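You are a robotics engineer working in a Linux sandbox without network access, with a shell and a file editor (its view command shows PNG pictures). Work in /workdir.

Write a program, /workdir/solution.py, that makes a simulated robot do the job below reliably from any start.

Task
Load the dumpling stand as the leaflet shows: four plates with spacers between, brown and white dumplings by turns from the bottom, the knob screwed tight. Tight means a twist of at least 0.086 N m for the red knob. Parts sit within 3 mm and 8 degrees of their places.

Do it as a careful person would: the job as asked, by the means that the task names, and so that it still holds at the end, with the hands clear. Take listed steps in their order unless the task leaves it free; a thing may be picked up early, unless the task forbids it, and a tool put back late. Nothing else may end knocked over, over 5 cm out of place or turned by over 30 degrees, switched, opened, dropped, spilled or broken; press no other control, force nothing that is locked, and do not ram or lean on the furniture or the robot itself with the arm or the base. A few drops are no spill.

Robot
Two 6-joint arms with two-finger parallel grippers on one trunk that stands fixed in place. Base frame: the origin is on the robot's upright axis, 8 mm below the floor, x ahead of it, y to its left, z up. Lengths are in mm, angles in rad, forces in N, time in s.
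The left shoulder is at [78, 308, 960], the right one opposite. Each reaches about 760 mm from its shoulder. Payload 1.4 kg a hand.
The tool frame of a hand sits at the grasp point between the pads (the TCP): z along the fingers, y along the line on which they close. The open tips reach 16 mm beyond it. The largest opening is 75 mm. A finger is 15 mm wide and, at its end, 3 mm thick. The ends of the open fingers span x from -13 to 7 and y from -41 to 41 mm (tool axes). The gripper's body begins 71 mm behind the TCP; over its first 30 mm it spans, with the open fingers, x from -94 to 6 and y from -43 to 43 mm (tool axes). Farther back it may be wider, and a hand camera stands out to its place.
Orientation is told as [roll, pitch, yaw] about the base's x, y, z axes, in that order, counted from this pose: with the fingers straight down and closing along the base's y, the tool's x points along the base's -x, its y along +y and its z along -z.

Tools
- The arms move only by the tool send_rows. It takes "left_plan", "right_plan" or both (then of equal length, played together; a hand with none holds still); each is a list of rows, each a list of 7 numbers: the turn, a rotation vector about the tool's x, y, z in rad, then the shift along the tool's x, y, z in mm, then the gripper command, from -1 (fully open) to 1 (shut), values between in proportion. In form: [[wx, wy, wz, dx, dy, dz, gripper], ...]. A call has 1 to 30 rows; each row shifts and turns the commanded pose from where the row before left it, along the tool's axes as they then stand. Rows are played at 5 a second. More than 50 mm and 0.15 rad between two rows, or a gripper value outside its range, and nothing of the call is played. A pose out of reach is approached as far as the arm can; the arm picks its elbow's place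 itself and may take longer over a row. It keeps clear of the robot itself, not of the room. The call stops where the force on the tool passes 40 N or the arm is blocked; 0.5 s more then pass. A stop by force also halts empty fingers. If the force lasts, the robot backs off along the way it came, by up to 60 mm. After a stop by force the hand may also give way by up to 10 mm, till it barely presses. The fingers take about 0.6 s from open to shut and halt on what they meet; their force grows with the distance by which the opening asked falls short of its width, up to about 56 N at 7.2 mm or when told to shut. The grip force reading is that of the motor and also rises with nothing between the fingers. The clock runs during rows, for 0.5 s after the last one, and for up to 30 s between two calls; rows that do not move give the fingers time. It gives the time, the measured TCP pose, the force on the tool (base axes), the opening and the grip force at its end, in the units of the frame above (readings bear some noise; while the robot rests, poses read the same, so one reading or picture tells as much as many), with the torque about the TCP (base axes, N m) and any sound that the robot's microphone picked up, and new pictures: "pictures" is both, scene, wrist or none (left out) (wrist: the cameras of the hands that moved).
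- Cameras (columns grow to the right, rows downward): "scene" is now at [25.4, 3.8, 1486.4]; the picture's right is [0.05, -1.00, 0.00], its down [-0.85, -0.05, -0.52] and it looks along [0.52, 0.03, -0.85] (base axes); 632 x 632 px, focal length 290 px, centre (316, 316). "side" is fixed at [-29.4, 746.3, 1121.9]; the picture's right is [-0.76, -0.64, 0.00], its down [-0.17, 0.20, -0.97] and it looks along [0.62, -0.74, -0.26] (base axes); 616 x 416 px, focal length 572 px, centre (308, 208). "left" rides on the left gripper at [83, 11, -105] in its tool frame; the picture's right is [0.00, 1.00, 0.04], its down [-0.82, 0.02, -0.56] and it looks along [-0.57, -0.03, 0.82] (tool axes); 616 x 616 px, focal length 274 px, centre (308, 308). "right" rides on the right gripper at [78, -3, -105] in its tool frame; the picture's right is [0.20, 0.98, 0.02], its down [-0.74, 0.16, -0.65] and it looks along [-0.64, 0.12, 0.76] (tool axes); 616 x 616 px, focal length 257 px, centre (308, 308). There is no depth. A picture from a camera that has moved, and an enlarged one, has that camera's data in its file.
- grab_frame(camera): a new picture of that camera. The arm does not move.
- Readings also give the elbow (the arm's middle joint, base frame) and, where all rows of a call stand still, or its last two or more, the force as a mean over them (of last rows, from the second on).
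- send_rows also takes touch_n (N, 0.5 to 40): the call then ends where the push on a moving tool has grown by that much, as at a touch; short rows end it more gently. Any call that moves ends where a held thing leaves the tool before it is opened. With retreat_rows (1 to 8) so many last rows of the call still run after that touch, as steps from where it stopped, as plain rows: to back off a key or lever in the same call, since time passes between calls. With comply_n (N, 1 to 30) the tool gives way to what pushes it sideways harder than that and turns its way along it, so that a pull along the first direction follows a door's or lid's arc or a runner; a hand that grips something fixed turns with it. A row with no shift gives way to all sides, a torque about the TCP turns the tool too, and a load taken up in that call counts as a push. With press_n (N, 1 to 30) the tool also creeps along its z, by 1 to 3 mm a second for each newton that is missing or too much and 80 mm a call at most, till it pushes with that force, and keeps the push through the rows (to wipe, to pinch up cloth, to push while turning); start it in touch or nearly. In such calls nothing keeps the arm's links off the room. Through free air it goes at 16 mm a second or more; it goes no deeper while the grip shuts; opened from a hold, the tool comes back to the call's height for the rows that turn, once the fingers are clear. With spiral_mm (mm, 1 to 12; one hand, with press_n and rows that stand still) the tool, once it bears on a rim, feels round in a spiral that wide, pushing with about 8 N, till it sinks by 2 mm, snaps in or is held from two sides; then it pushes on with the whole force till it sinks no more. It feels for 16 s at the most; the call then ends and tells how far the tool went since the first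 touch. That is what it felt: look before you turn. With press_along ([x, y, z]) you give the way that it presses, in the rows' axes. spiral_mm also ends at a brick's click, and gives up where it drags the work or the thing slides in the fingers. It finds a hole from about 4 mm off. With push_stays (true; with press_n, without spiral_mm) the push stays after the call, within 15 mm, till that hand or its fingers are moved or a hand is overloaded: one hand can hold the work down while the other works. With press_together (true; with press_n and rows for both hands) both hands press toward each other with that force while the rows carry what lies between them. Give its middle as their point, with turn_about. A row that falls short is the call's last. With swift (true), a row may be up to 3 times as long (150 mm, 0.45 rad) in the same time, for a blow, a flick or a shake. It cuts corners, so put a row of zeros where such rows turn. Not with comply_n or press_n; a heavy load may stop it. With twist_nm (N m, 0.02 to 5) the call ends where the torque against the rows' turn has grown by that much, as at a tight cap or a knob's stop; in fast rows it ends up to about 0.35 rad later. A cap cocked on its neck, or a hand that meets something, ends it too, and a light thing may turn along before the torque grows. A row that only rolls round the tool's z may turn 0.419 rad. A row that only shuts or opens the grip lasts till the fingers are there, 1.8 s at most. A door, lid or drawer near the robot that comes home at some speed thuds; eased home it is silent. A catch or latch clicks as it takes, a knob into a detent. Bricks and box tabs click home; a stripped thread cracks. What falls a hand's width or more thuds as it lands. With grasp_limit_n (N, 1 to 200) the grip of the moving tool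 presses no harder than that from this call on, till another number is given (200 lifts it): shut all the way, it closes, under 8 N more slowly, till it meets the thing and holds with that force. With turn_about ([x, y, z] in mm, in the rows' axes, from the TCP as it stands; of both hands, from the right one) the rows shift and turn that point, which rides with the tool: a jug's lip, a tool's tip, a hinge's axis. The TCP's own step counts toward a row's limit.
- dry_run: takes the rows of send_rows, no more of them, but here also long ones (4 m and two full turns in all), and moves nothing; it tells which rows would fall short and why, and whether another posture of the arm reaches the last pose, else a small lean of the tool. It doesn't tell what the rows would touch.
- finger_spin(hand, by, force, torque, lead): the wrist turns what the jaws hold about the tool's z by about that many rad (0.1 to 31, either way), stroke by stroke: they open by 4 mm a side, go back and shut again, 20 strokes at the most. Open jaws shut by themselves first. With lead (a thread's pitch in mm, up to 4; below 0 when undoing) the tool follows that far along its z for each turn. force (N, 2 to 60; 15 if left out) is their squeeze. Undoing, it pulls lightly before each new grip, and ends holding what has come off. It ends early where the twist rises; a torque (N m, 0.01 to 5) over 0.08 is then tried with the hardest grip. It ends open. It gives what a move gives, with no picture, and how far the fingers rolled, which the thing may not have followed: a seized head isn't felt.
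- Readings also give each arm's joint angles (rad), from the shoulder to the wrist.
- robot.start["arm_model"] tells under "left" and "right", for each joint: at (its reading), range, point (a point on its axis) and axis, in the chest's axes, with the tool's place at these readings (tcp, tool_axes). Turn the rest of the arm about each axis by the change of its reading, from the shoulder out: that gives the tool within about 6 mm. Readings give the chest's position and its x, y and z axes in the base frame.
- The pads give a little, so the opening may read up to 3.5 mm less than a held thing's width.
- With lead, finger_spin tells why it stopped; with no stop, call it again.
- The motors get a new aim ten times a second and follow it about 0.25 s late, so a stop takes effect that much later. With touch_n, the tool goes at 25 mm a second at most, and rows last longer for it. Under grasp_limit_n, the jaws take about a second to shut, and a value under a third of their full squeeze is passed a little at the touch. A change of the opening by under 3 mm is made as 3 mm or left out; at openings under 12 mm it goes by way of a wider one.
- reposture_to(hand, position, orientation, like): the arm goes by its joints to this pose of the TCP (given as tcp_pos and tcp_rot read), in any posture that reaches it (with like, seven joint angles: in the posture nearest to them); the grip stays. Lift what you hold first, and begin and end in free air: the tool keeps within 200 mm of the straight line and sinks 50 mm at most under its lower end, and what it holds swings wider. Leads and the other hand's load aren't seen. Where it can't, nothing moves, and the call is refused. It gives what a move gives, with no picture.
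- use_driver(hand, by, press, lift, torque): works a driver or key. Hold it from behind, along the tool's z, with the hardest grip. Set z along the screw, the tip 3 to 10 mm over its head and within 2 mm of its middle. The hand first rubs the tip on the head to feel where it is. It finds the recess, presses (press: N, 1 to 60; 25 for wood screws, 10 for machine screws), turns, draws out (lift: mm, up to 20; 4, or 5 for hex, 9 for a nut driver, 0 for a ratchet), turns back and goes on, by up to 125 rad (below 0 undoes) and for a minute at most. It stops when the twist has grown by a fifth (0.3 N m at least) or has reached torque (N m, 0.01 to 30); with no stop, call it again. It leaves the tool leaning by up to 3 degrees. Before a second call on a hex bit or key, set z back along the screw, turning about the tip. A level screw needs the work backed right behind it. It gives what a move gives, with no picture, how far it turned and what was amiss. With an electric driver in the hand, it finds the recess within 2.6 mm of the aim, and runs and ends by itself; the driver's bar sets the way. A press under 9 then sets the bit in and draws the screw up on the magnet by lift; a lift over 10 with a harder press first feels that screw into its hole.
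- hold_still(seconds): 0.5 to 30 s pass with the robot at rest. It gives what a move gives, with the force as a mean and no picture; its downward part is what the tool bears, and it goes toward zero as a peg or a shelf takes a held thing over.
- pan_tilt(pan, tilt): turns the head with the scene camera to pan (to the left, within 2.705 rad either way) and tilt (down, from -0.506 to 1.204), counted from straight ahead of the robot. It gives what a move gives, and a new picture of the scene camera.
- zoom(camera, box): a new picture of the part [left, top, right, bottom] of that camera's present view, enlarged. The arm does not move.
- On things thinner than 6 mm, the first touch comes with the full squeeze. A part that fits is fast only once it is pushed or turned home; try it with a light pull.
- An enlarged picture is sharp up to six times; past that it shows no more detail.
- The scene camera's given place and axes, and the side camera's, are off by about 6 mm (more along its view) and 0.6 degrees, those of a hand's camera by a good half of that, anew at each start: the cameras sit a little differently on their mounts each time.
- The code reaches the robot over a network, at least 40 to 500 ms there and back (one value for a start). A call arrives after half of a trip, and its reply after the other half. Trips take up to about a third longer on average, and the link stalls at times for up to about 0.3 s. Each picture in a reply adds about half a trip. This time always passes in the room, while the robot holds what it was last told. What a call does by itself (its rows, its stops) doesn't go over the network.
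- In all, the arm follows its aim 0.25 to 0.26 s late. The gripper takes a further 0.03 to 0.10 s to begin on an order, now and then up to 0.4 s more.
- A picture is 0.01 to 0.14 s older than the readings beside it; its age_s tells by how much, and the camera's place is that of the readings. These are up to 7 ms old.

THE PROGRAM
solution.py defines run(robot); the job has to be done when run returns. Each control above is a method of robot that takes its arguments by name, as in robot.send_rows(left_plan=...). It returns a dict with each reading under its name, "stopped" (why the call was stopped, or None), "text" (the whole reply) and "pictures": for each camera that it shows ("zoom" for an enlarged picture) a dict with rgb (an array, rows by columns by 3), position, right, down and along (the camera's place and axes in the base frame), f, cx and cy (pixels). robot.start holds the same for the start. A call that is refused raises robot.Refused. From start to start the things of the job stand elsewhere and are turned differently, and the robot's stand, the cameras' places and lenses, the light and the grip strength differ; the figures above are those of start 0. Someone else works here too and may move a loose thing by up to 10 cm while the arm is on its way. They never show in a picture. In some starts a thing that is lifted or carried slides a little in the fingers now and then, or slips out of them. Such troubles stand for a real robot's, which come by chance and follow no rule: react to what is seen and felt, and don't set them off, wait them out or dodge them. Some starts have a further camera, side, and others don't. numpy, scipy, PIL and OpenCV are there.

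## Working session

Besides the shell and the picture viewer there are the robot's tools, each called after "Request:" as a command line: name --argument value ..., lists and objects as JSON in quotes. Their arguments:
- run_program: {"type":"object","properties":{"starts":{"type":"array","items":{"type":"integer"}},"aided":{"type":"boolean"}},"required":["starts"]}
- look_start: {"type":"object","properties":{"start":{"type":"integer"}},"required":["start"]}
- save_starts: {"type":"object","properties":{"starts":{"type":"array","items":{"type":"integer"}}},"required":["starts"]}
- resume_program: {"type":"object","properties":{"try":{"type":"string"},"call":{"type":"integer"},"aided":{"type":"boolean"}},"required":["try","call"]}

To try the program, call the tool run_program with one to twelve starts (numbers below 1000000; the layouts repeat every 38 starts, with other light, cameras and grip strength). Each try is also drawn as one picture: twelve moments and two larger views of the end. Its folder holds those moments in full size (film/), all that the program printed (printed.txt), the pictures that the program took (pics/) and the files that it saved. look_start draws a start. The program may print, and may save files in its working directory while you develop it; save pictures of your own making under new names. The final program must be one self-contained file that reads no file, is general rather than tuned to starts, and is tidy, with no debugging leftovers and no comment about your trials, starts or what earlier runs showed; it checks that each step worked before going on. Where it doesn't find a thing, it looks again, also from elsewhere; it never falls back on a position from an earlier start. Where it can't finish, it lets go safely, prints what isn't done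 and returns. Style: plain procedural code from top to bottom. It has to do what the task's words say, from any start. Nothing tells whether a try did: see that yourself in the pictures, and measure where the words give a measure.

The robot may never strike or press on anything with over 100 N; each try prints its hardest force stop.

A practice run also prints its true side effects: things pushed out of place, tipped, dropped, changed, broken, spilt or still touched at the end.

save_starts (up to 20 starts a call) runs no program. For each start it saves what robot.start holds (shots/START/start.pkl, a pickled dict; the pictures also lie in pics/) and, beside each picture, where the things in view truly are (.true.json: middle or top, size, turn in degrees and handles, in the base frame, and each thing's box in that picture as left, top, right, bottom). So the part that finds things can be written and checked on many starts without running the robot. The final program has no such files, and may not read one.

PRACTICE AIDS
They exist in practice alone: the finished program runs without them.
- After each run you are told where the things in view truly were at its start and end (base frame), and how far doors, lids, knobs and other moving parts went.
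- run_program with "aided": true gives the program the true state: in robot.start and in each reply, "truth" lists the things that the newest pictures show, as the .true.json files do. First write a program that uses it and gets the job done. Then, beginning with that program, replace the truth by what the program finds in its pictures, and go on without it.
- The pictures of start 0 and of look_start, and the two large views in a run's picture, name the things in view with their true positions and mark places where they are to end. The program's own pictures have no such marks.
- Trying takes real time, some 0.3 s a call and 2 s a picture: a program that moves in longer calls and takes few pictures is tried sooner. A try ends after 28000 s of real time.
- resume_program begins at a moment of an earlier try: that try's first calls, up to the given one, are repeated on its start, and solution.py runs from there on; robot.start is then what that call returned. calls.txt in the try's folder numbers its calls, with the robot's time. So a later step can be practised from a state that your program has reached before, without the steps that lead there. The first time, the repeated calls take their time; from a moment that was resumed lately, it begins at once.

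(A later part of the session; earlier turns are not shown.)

View /tmp/a.png

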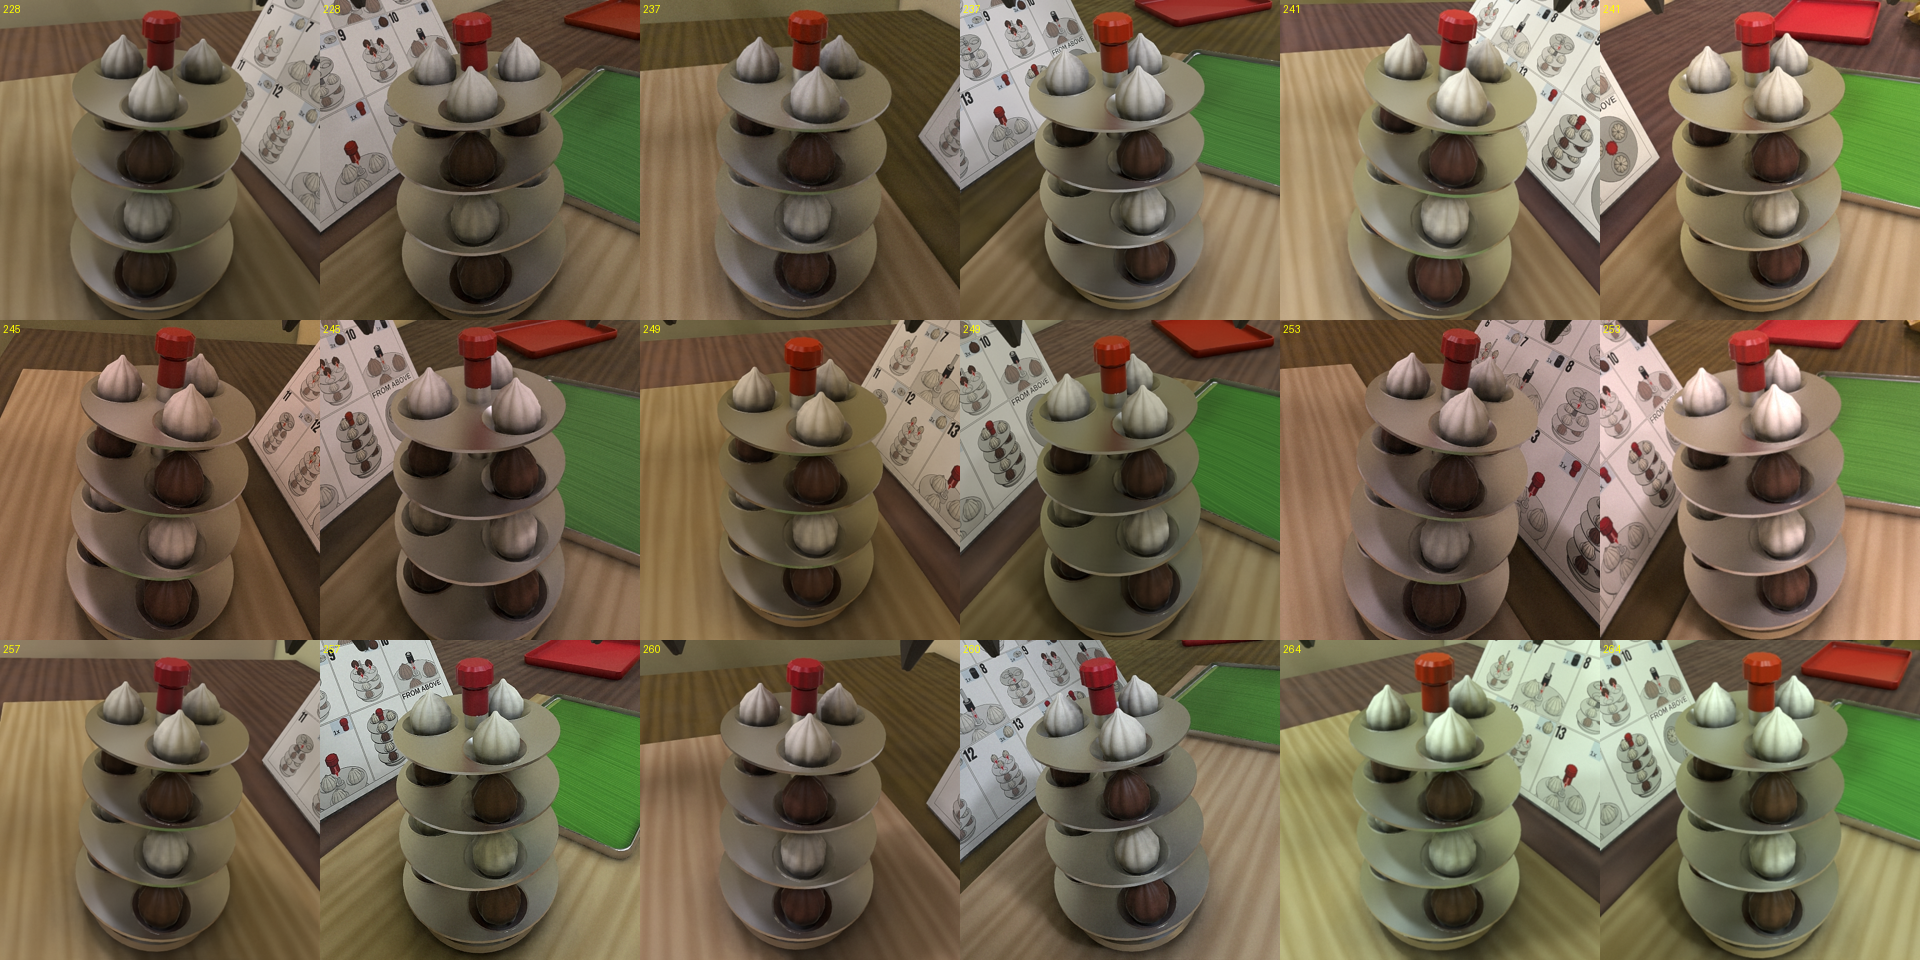

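```bash
cd /workdir && python3 - <<'E'
import glob,os,numpy as np
from PIL import Image,ImageDraw
E=[(228,416),(237,962),(237,1440),(249,700),(253,208),(253,474),(253,1234),(253,1273),(253,1632),(257,1413),(260,1084),(260,1183),(264,246),(264,480)]
R=[]
for s,k in E:
    fs=sorted(glob.glob(f'runs/074_start{s}/pics/*.png'),key=lambda f:int(os.path.basename(f).split('_')[0]))
    i=[int(os.path.basename(f).split('_')[0]) for f in fs].index(k); T=[]
    for f in fs[i-5:i+1]+[fs[i+2]]:
        im=Image.open(f).convert('RGB').resize((260,260)); ImageDraw.Draw(im).text((3,3),f'{s} '+os.path.basename(f)[:-4],fill=(255,255,0)); T.append(np.array(im))
    R.append(np.hstack(T))
Image.fromarray(np.vstack(R[:7])).save('/tmp/c.png');Image.fromarray(np.vstack(R[7:])).save('/tmp/d.png')
E
```

```text
(no output)
```

View /tmp/c.png

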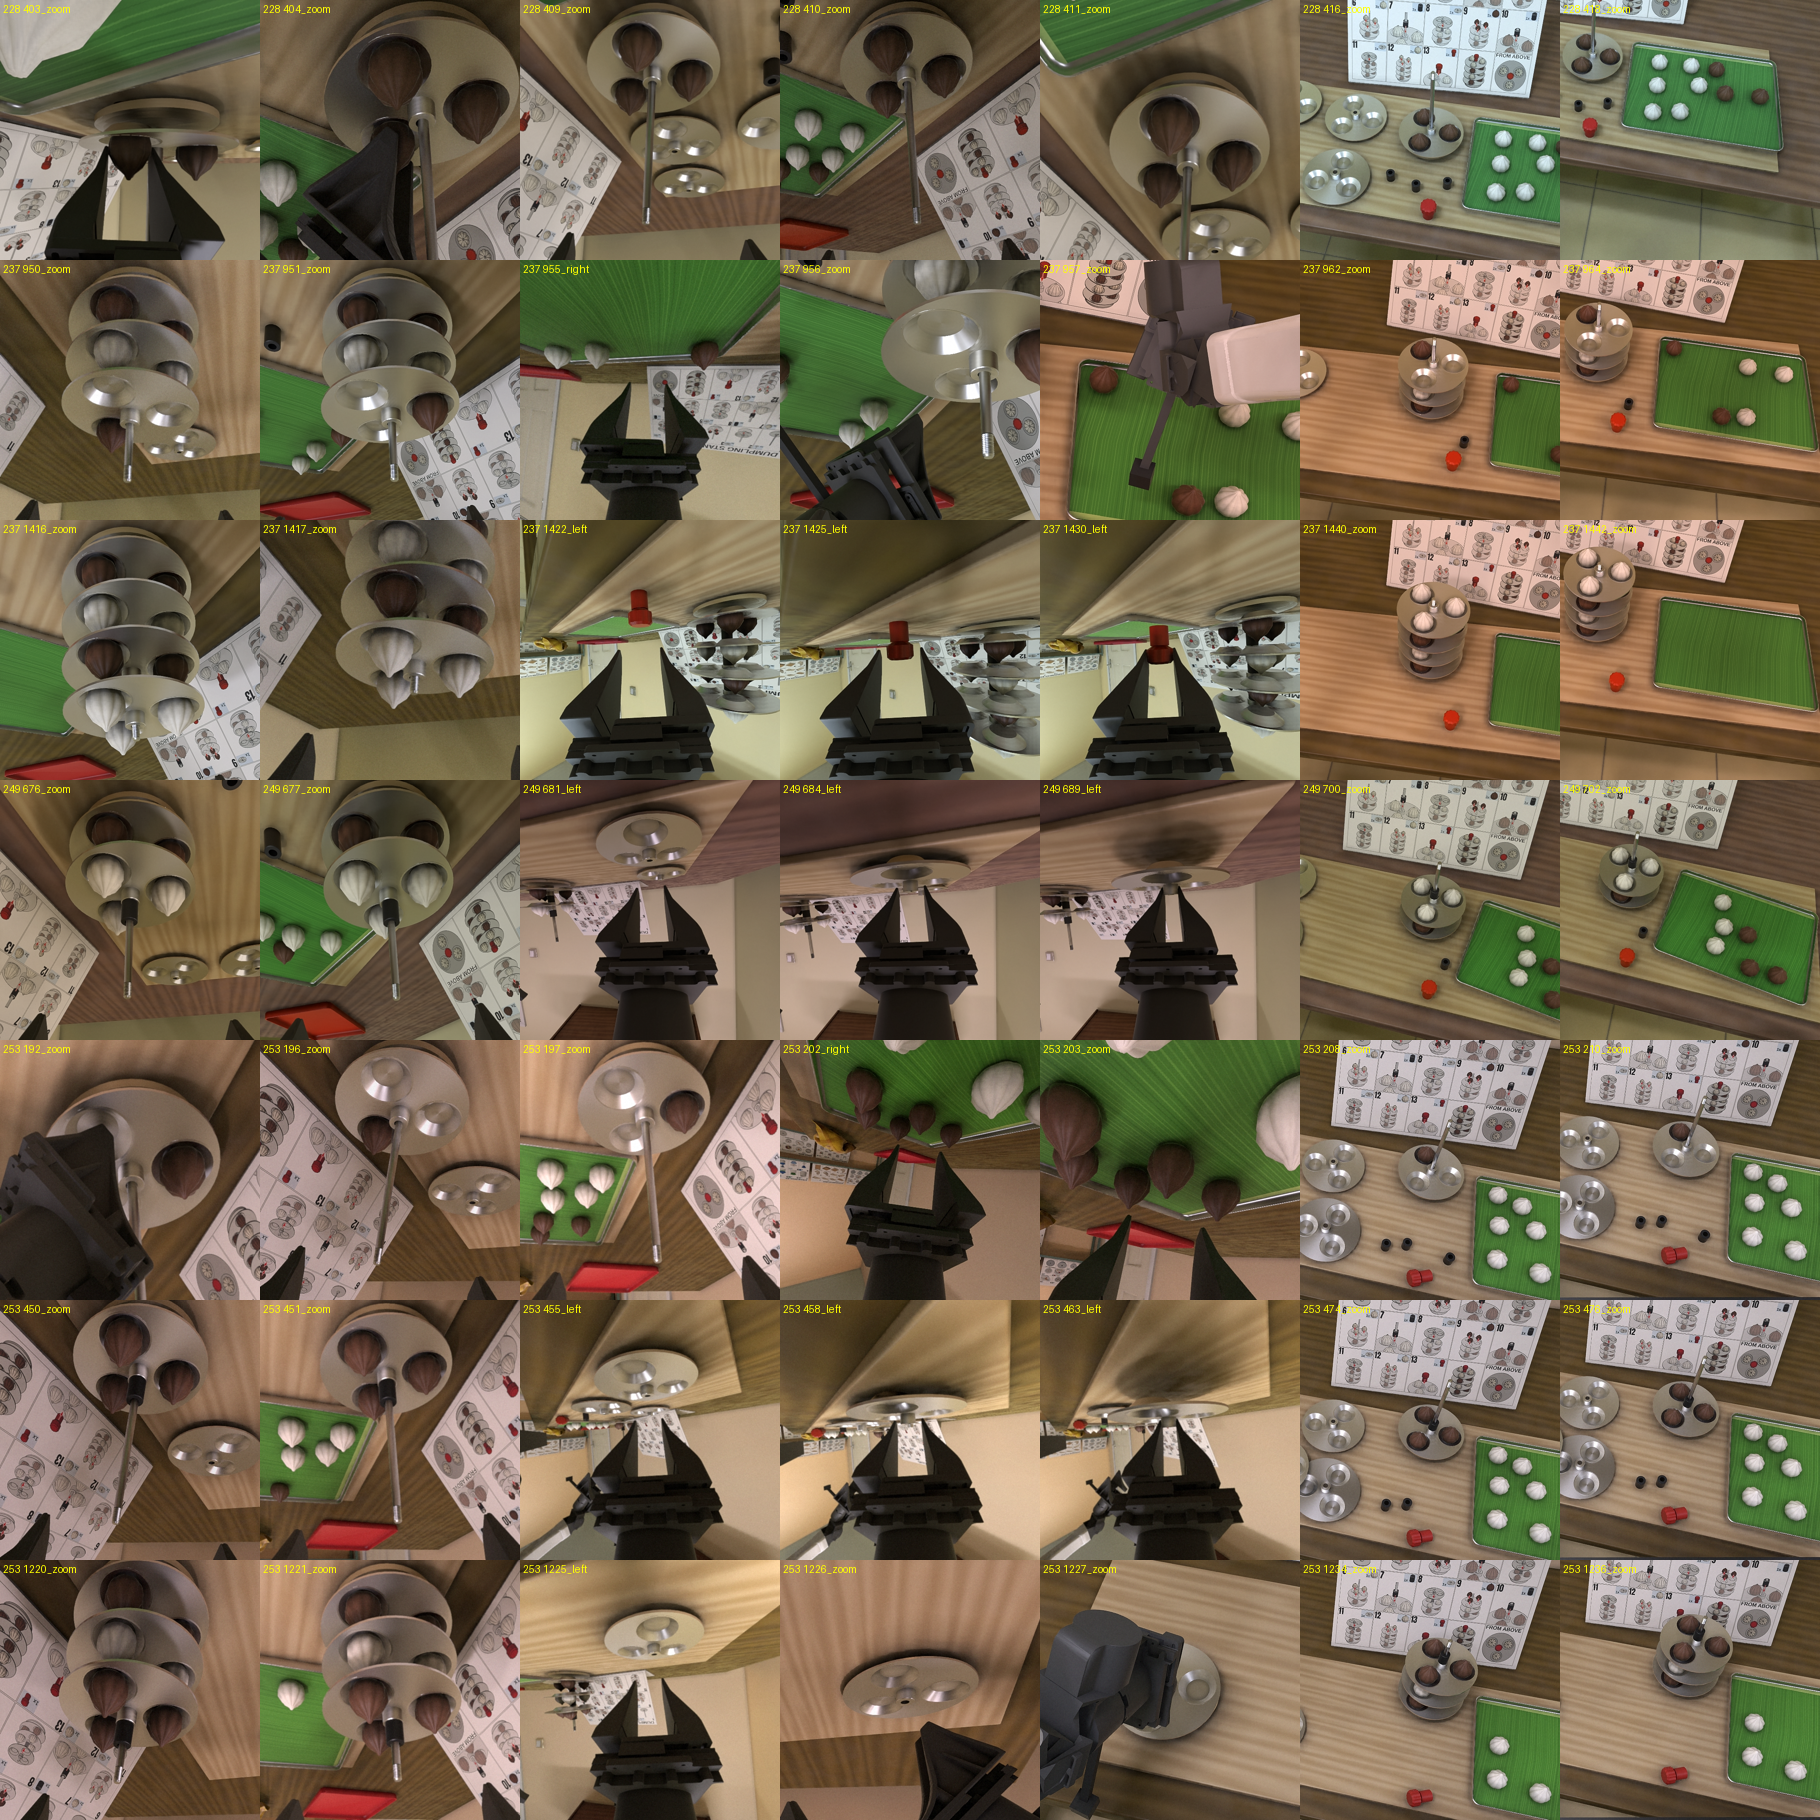

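View /tmp/d.png

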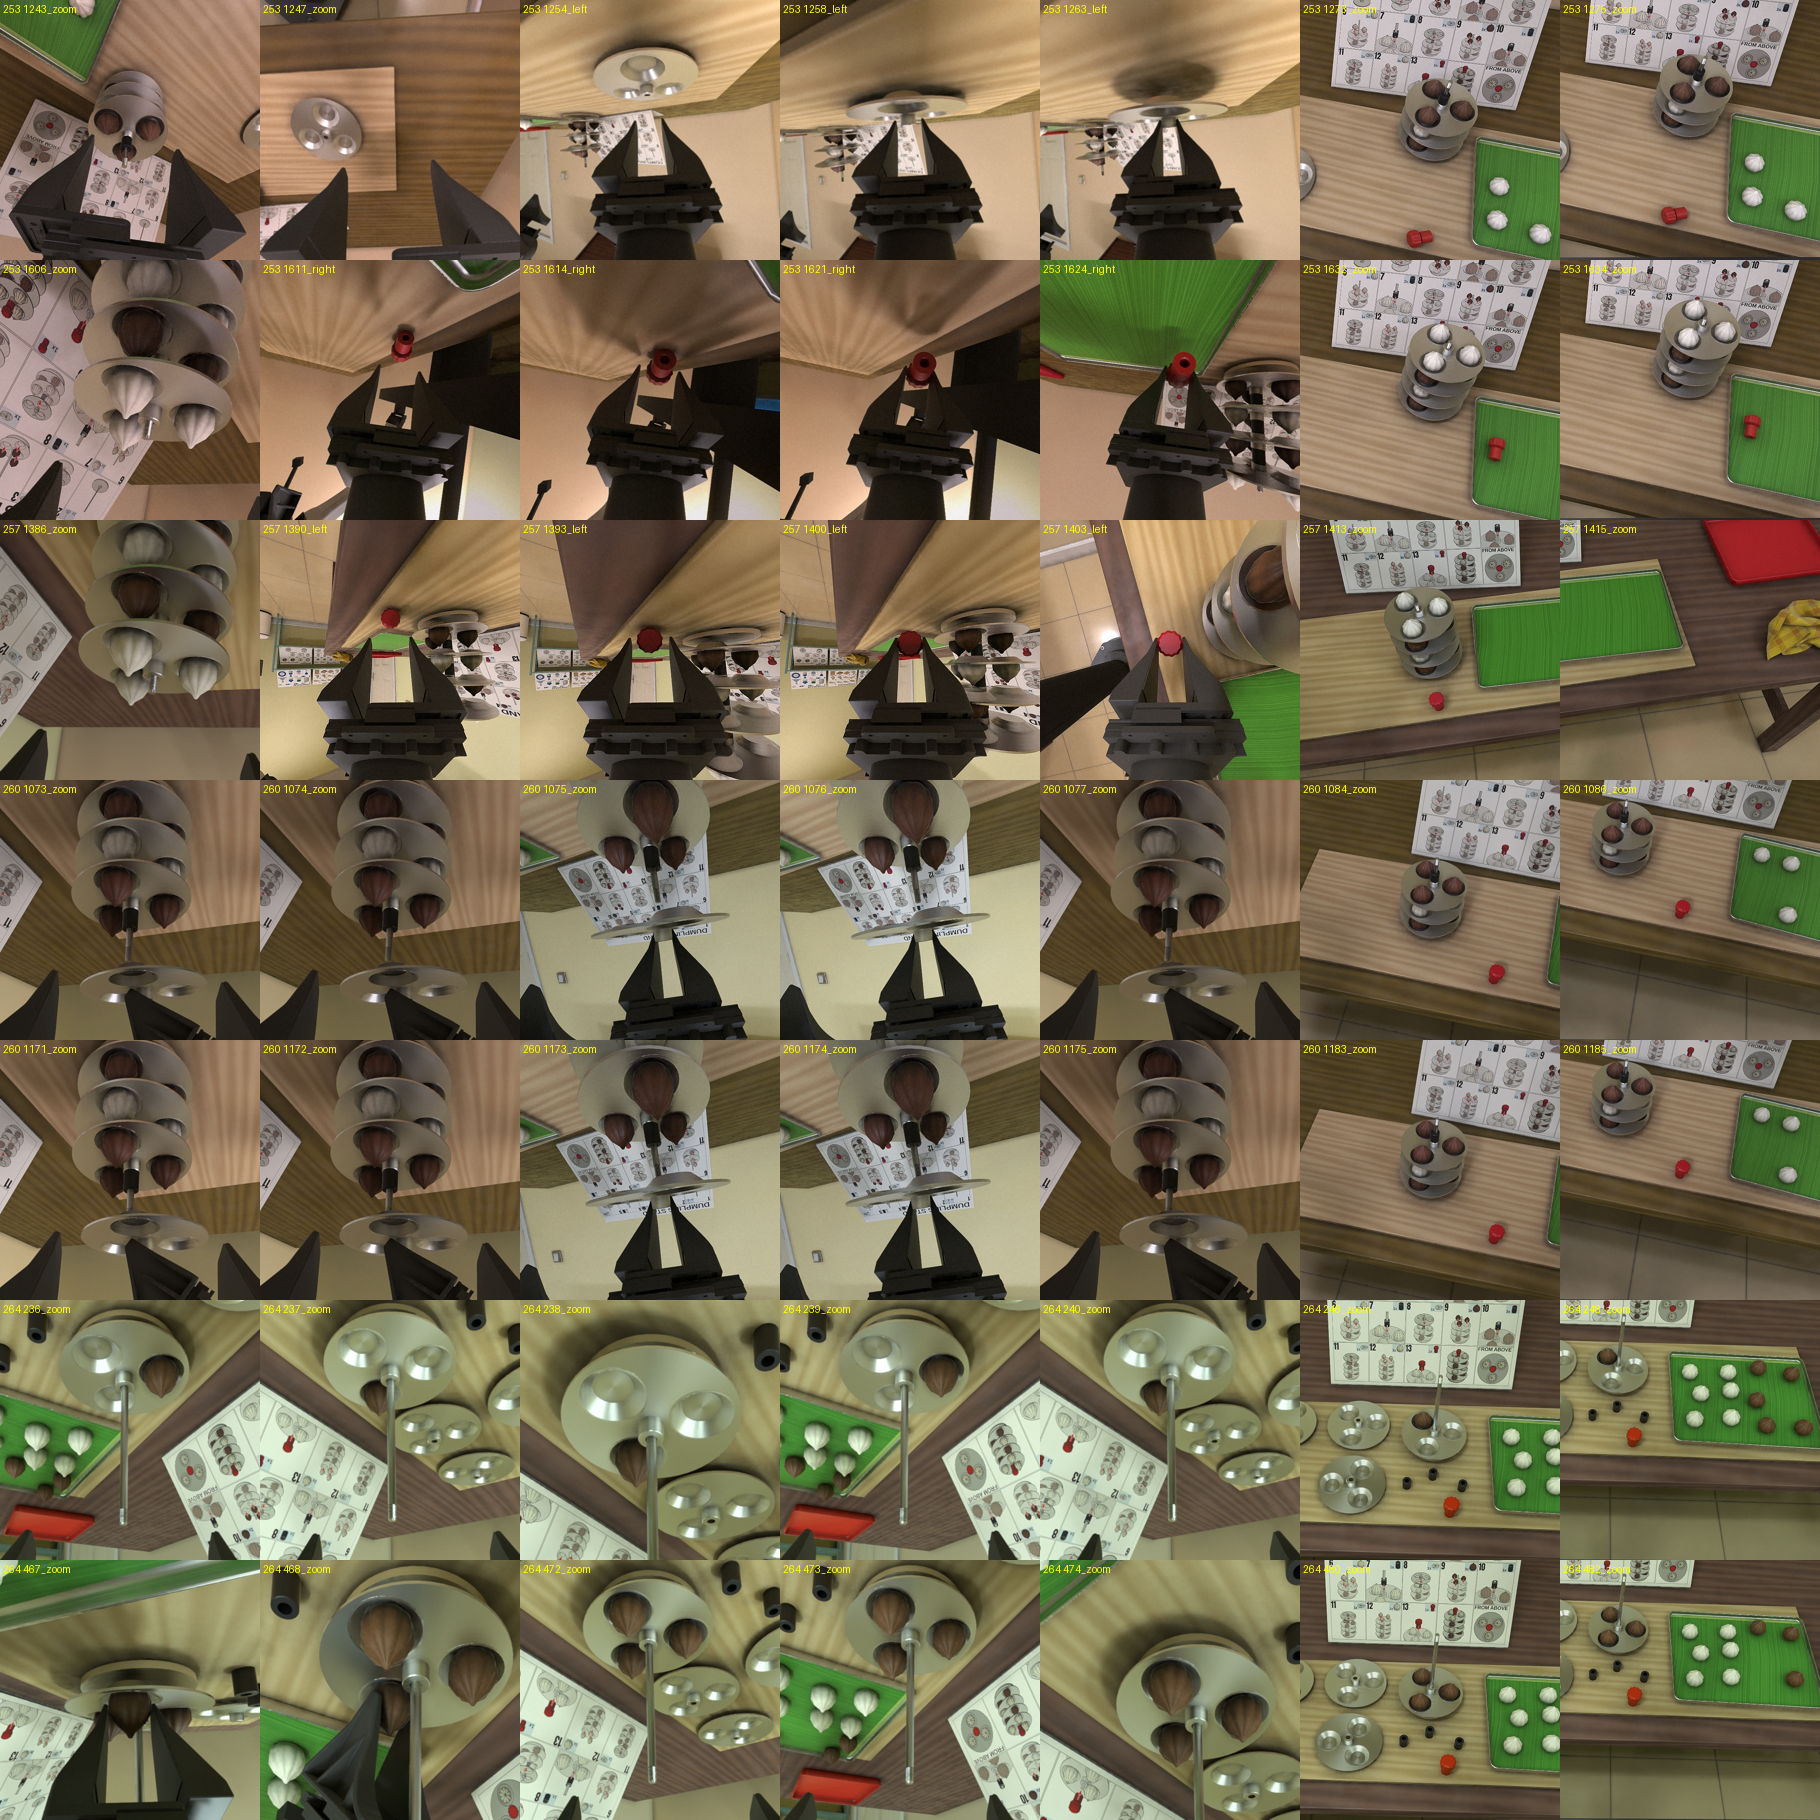

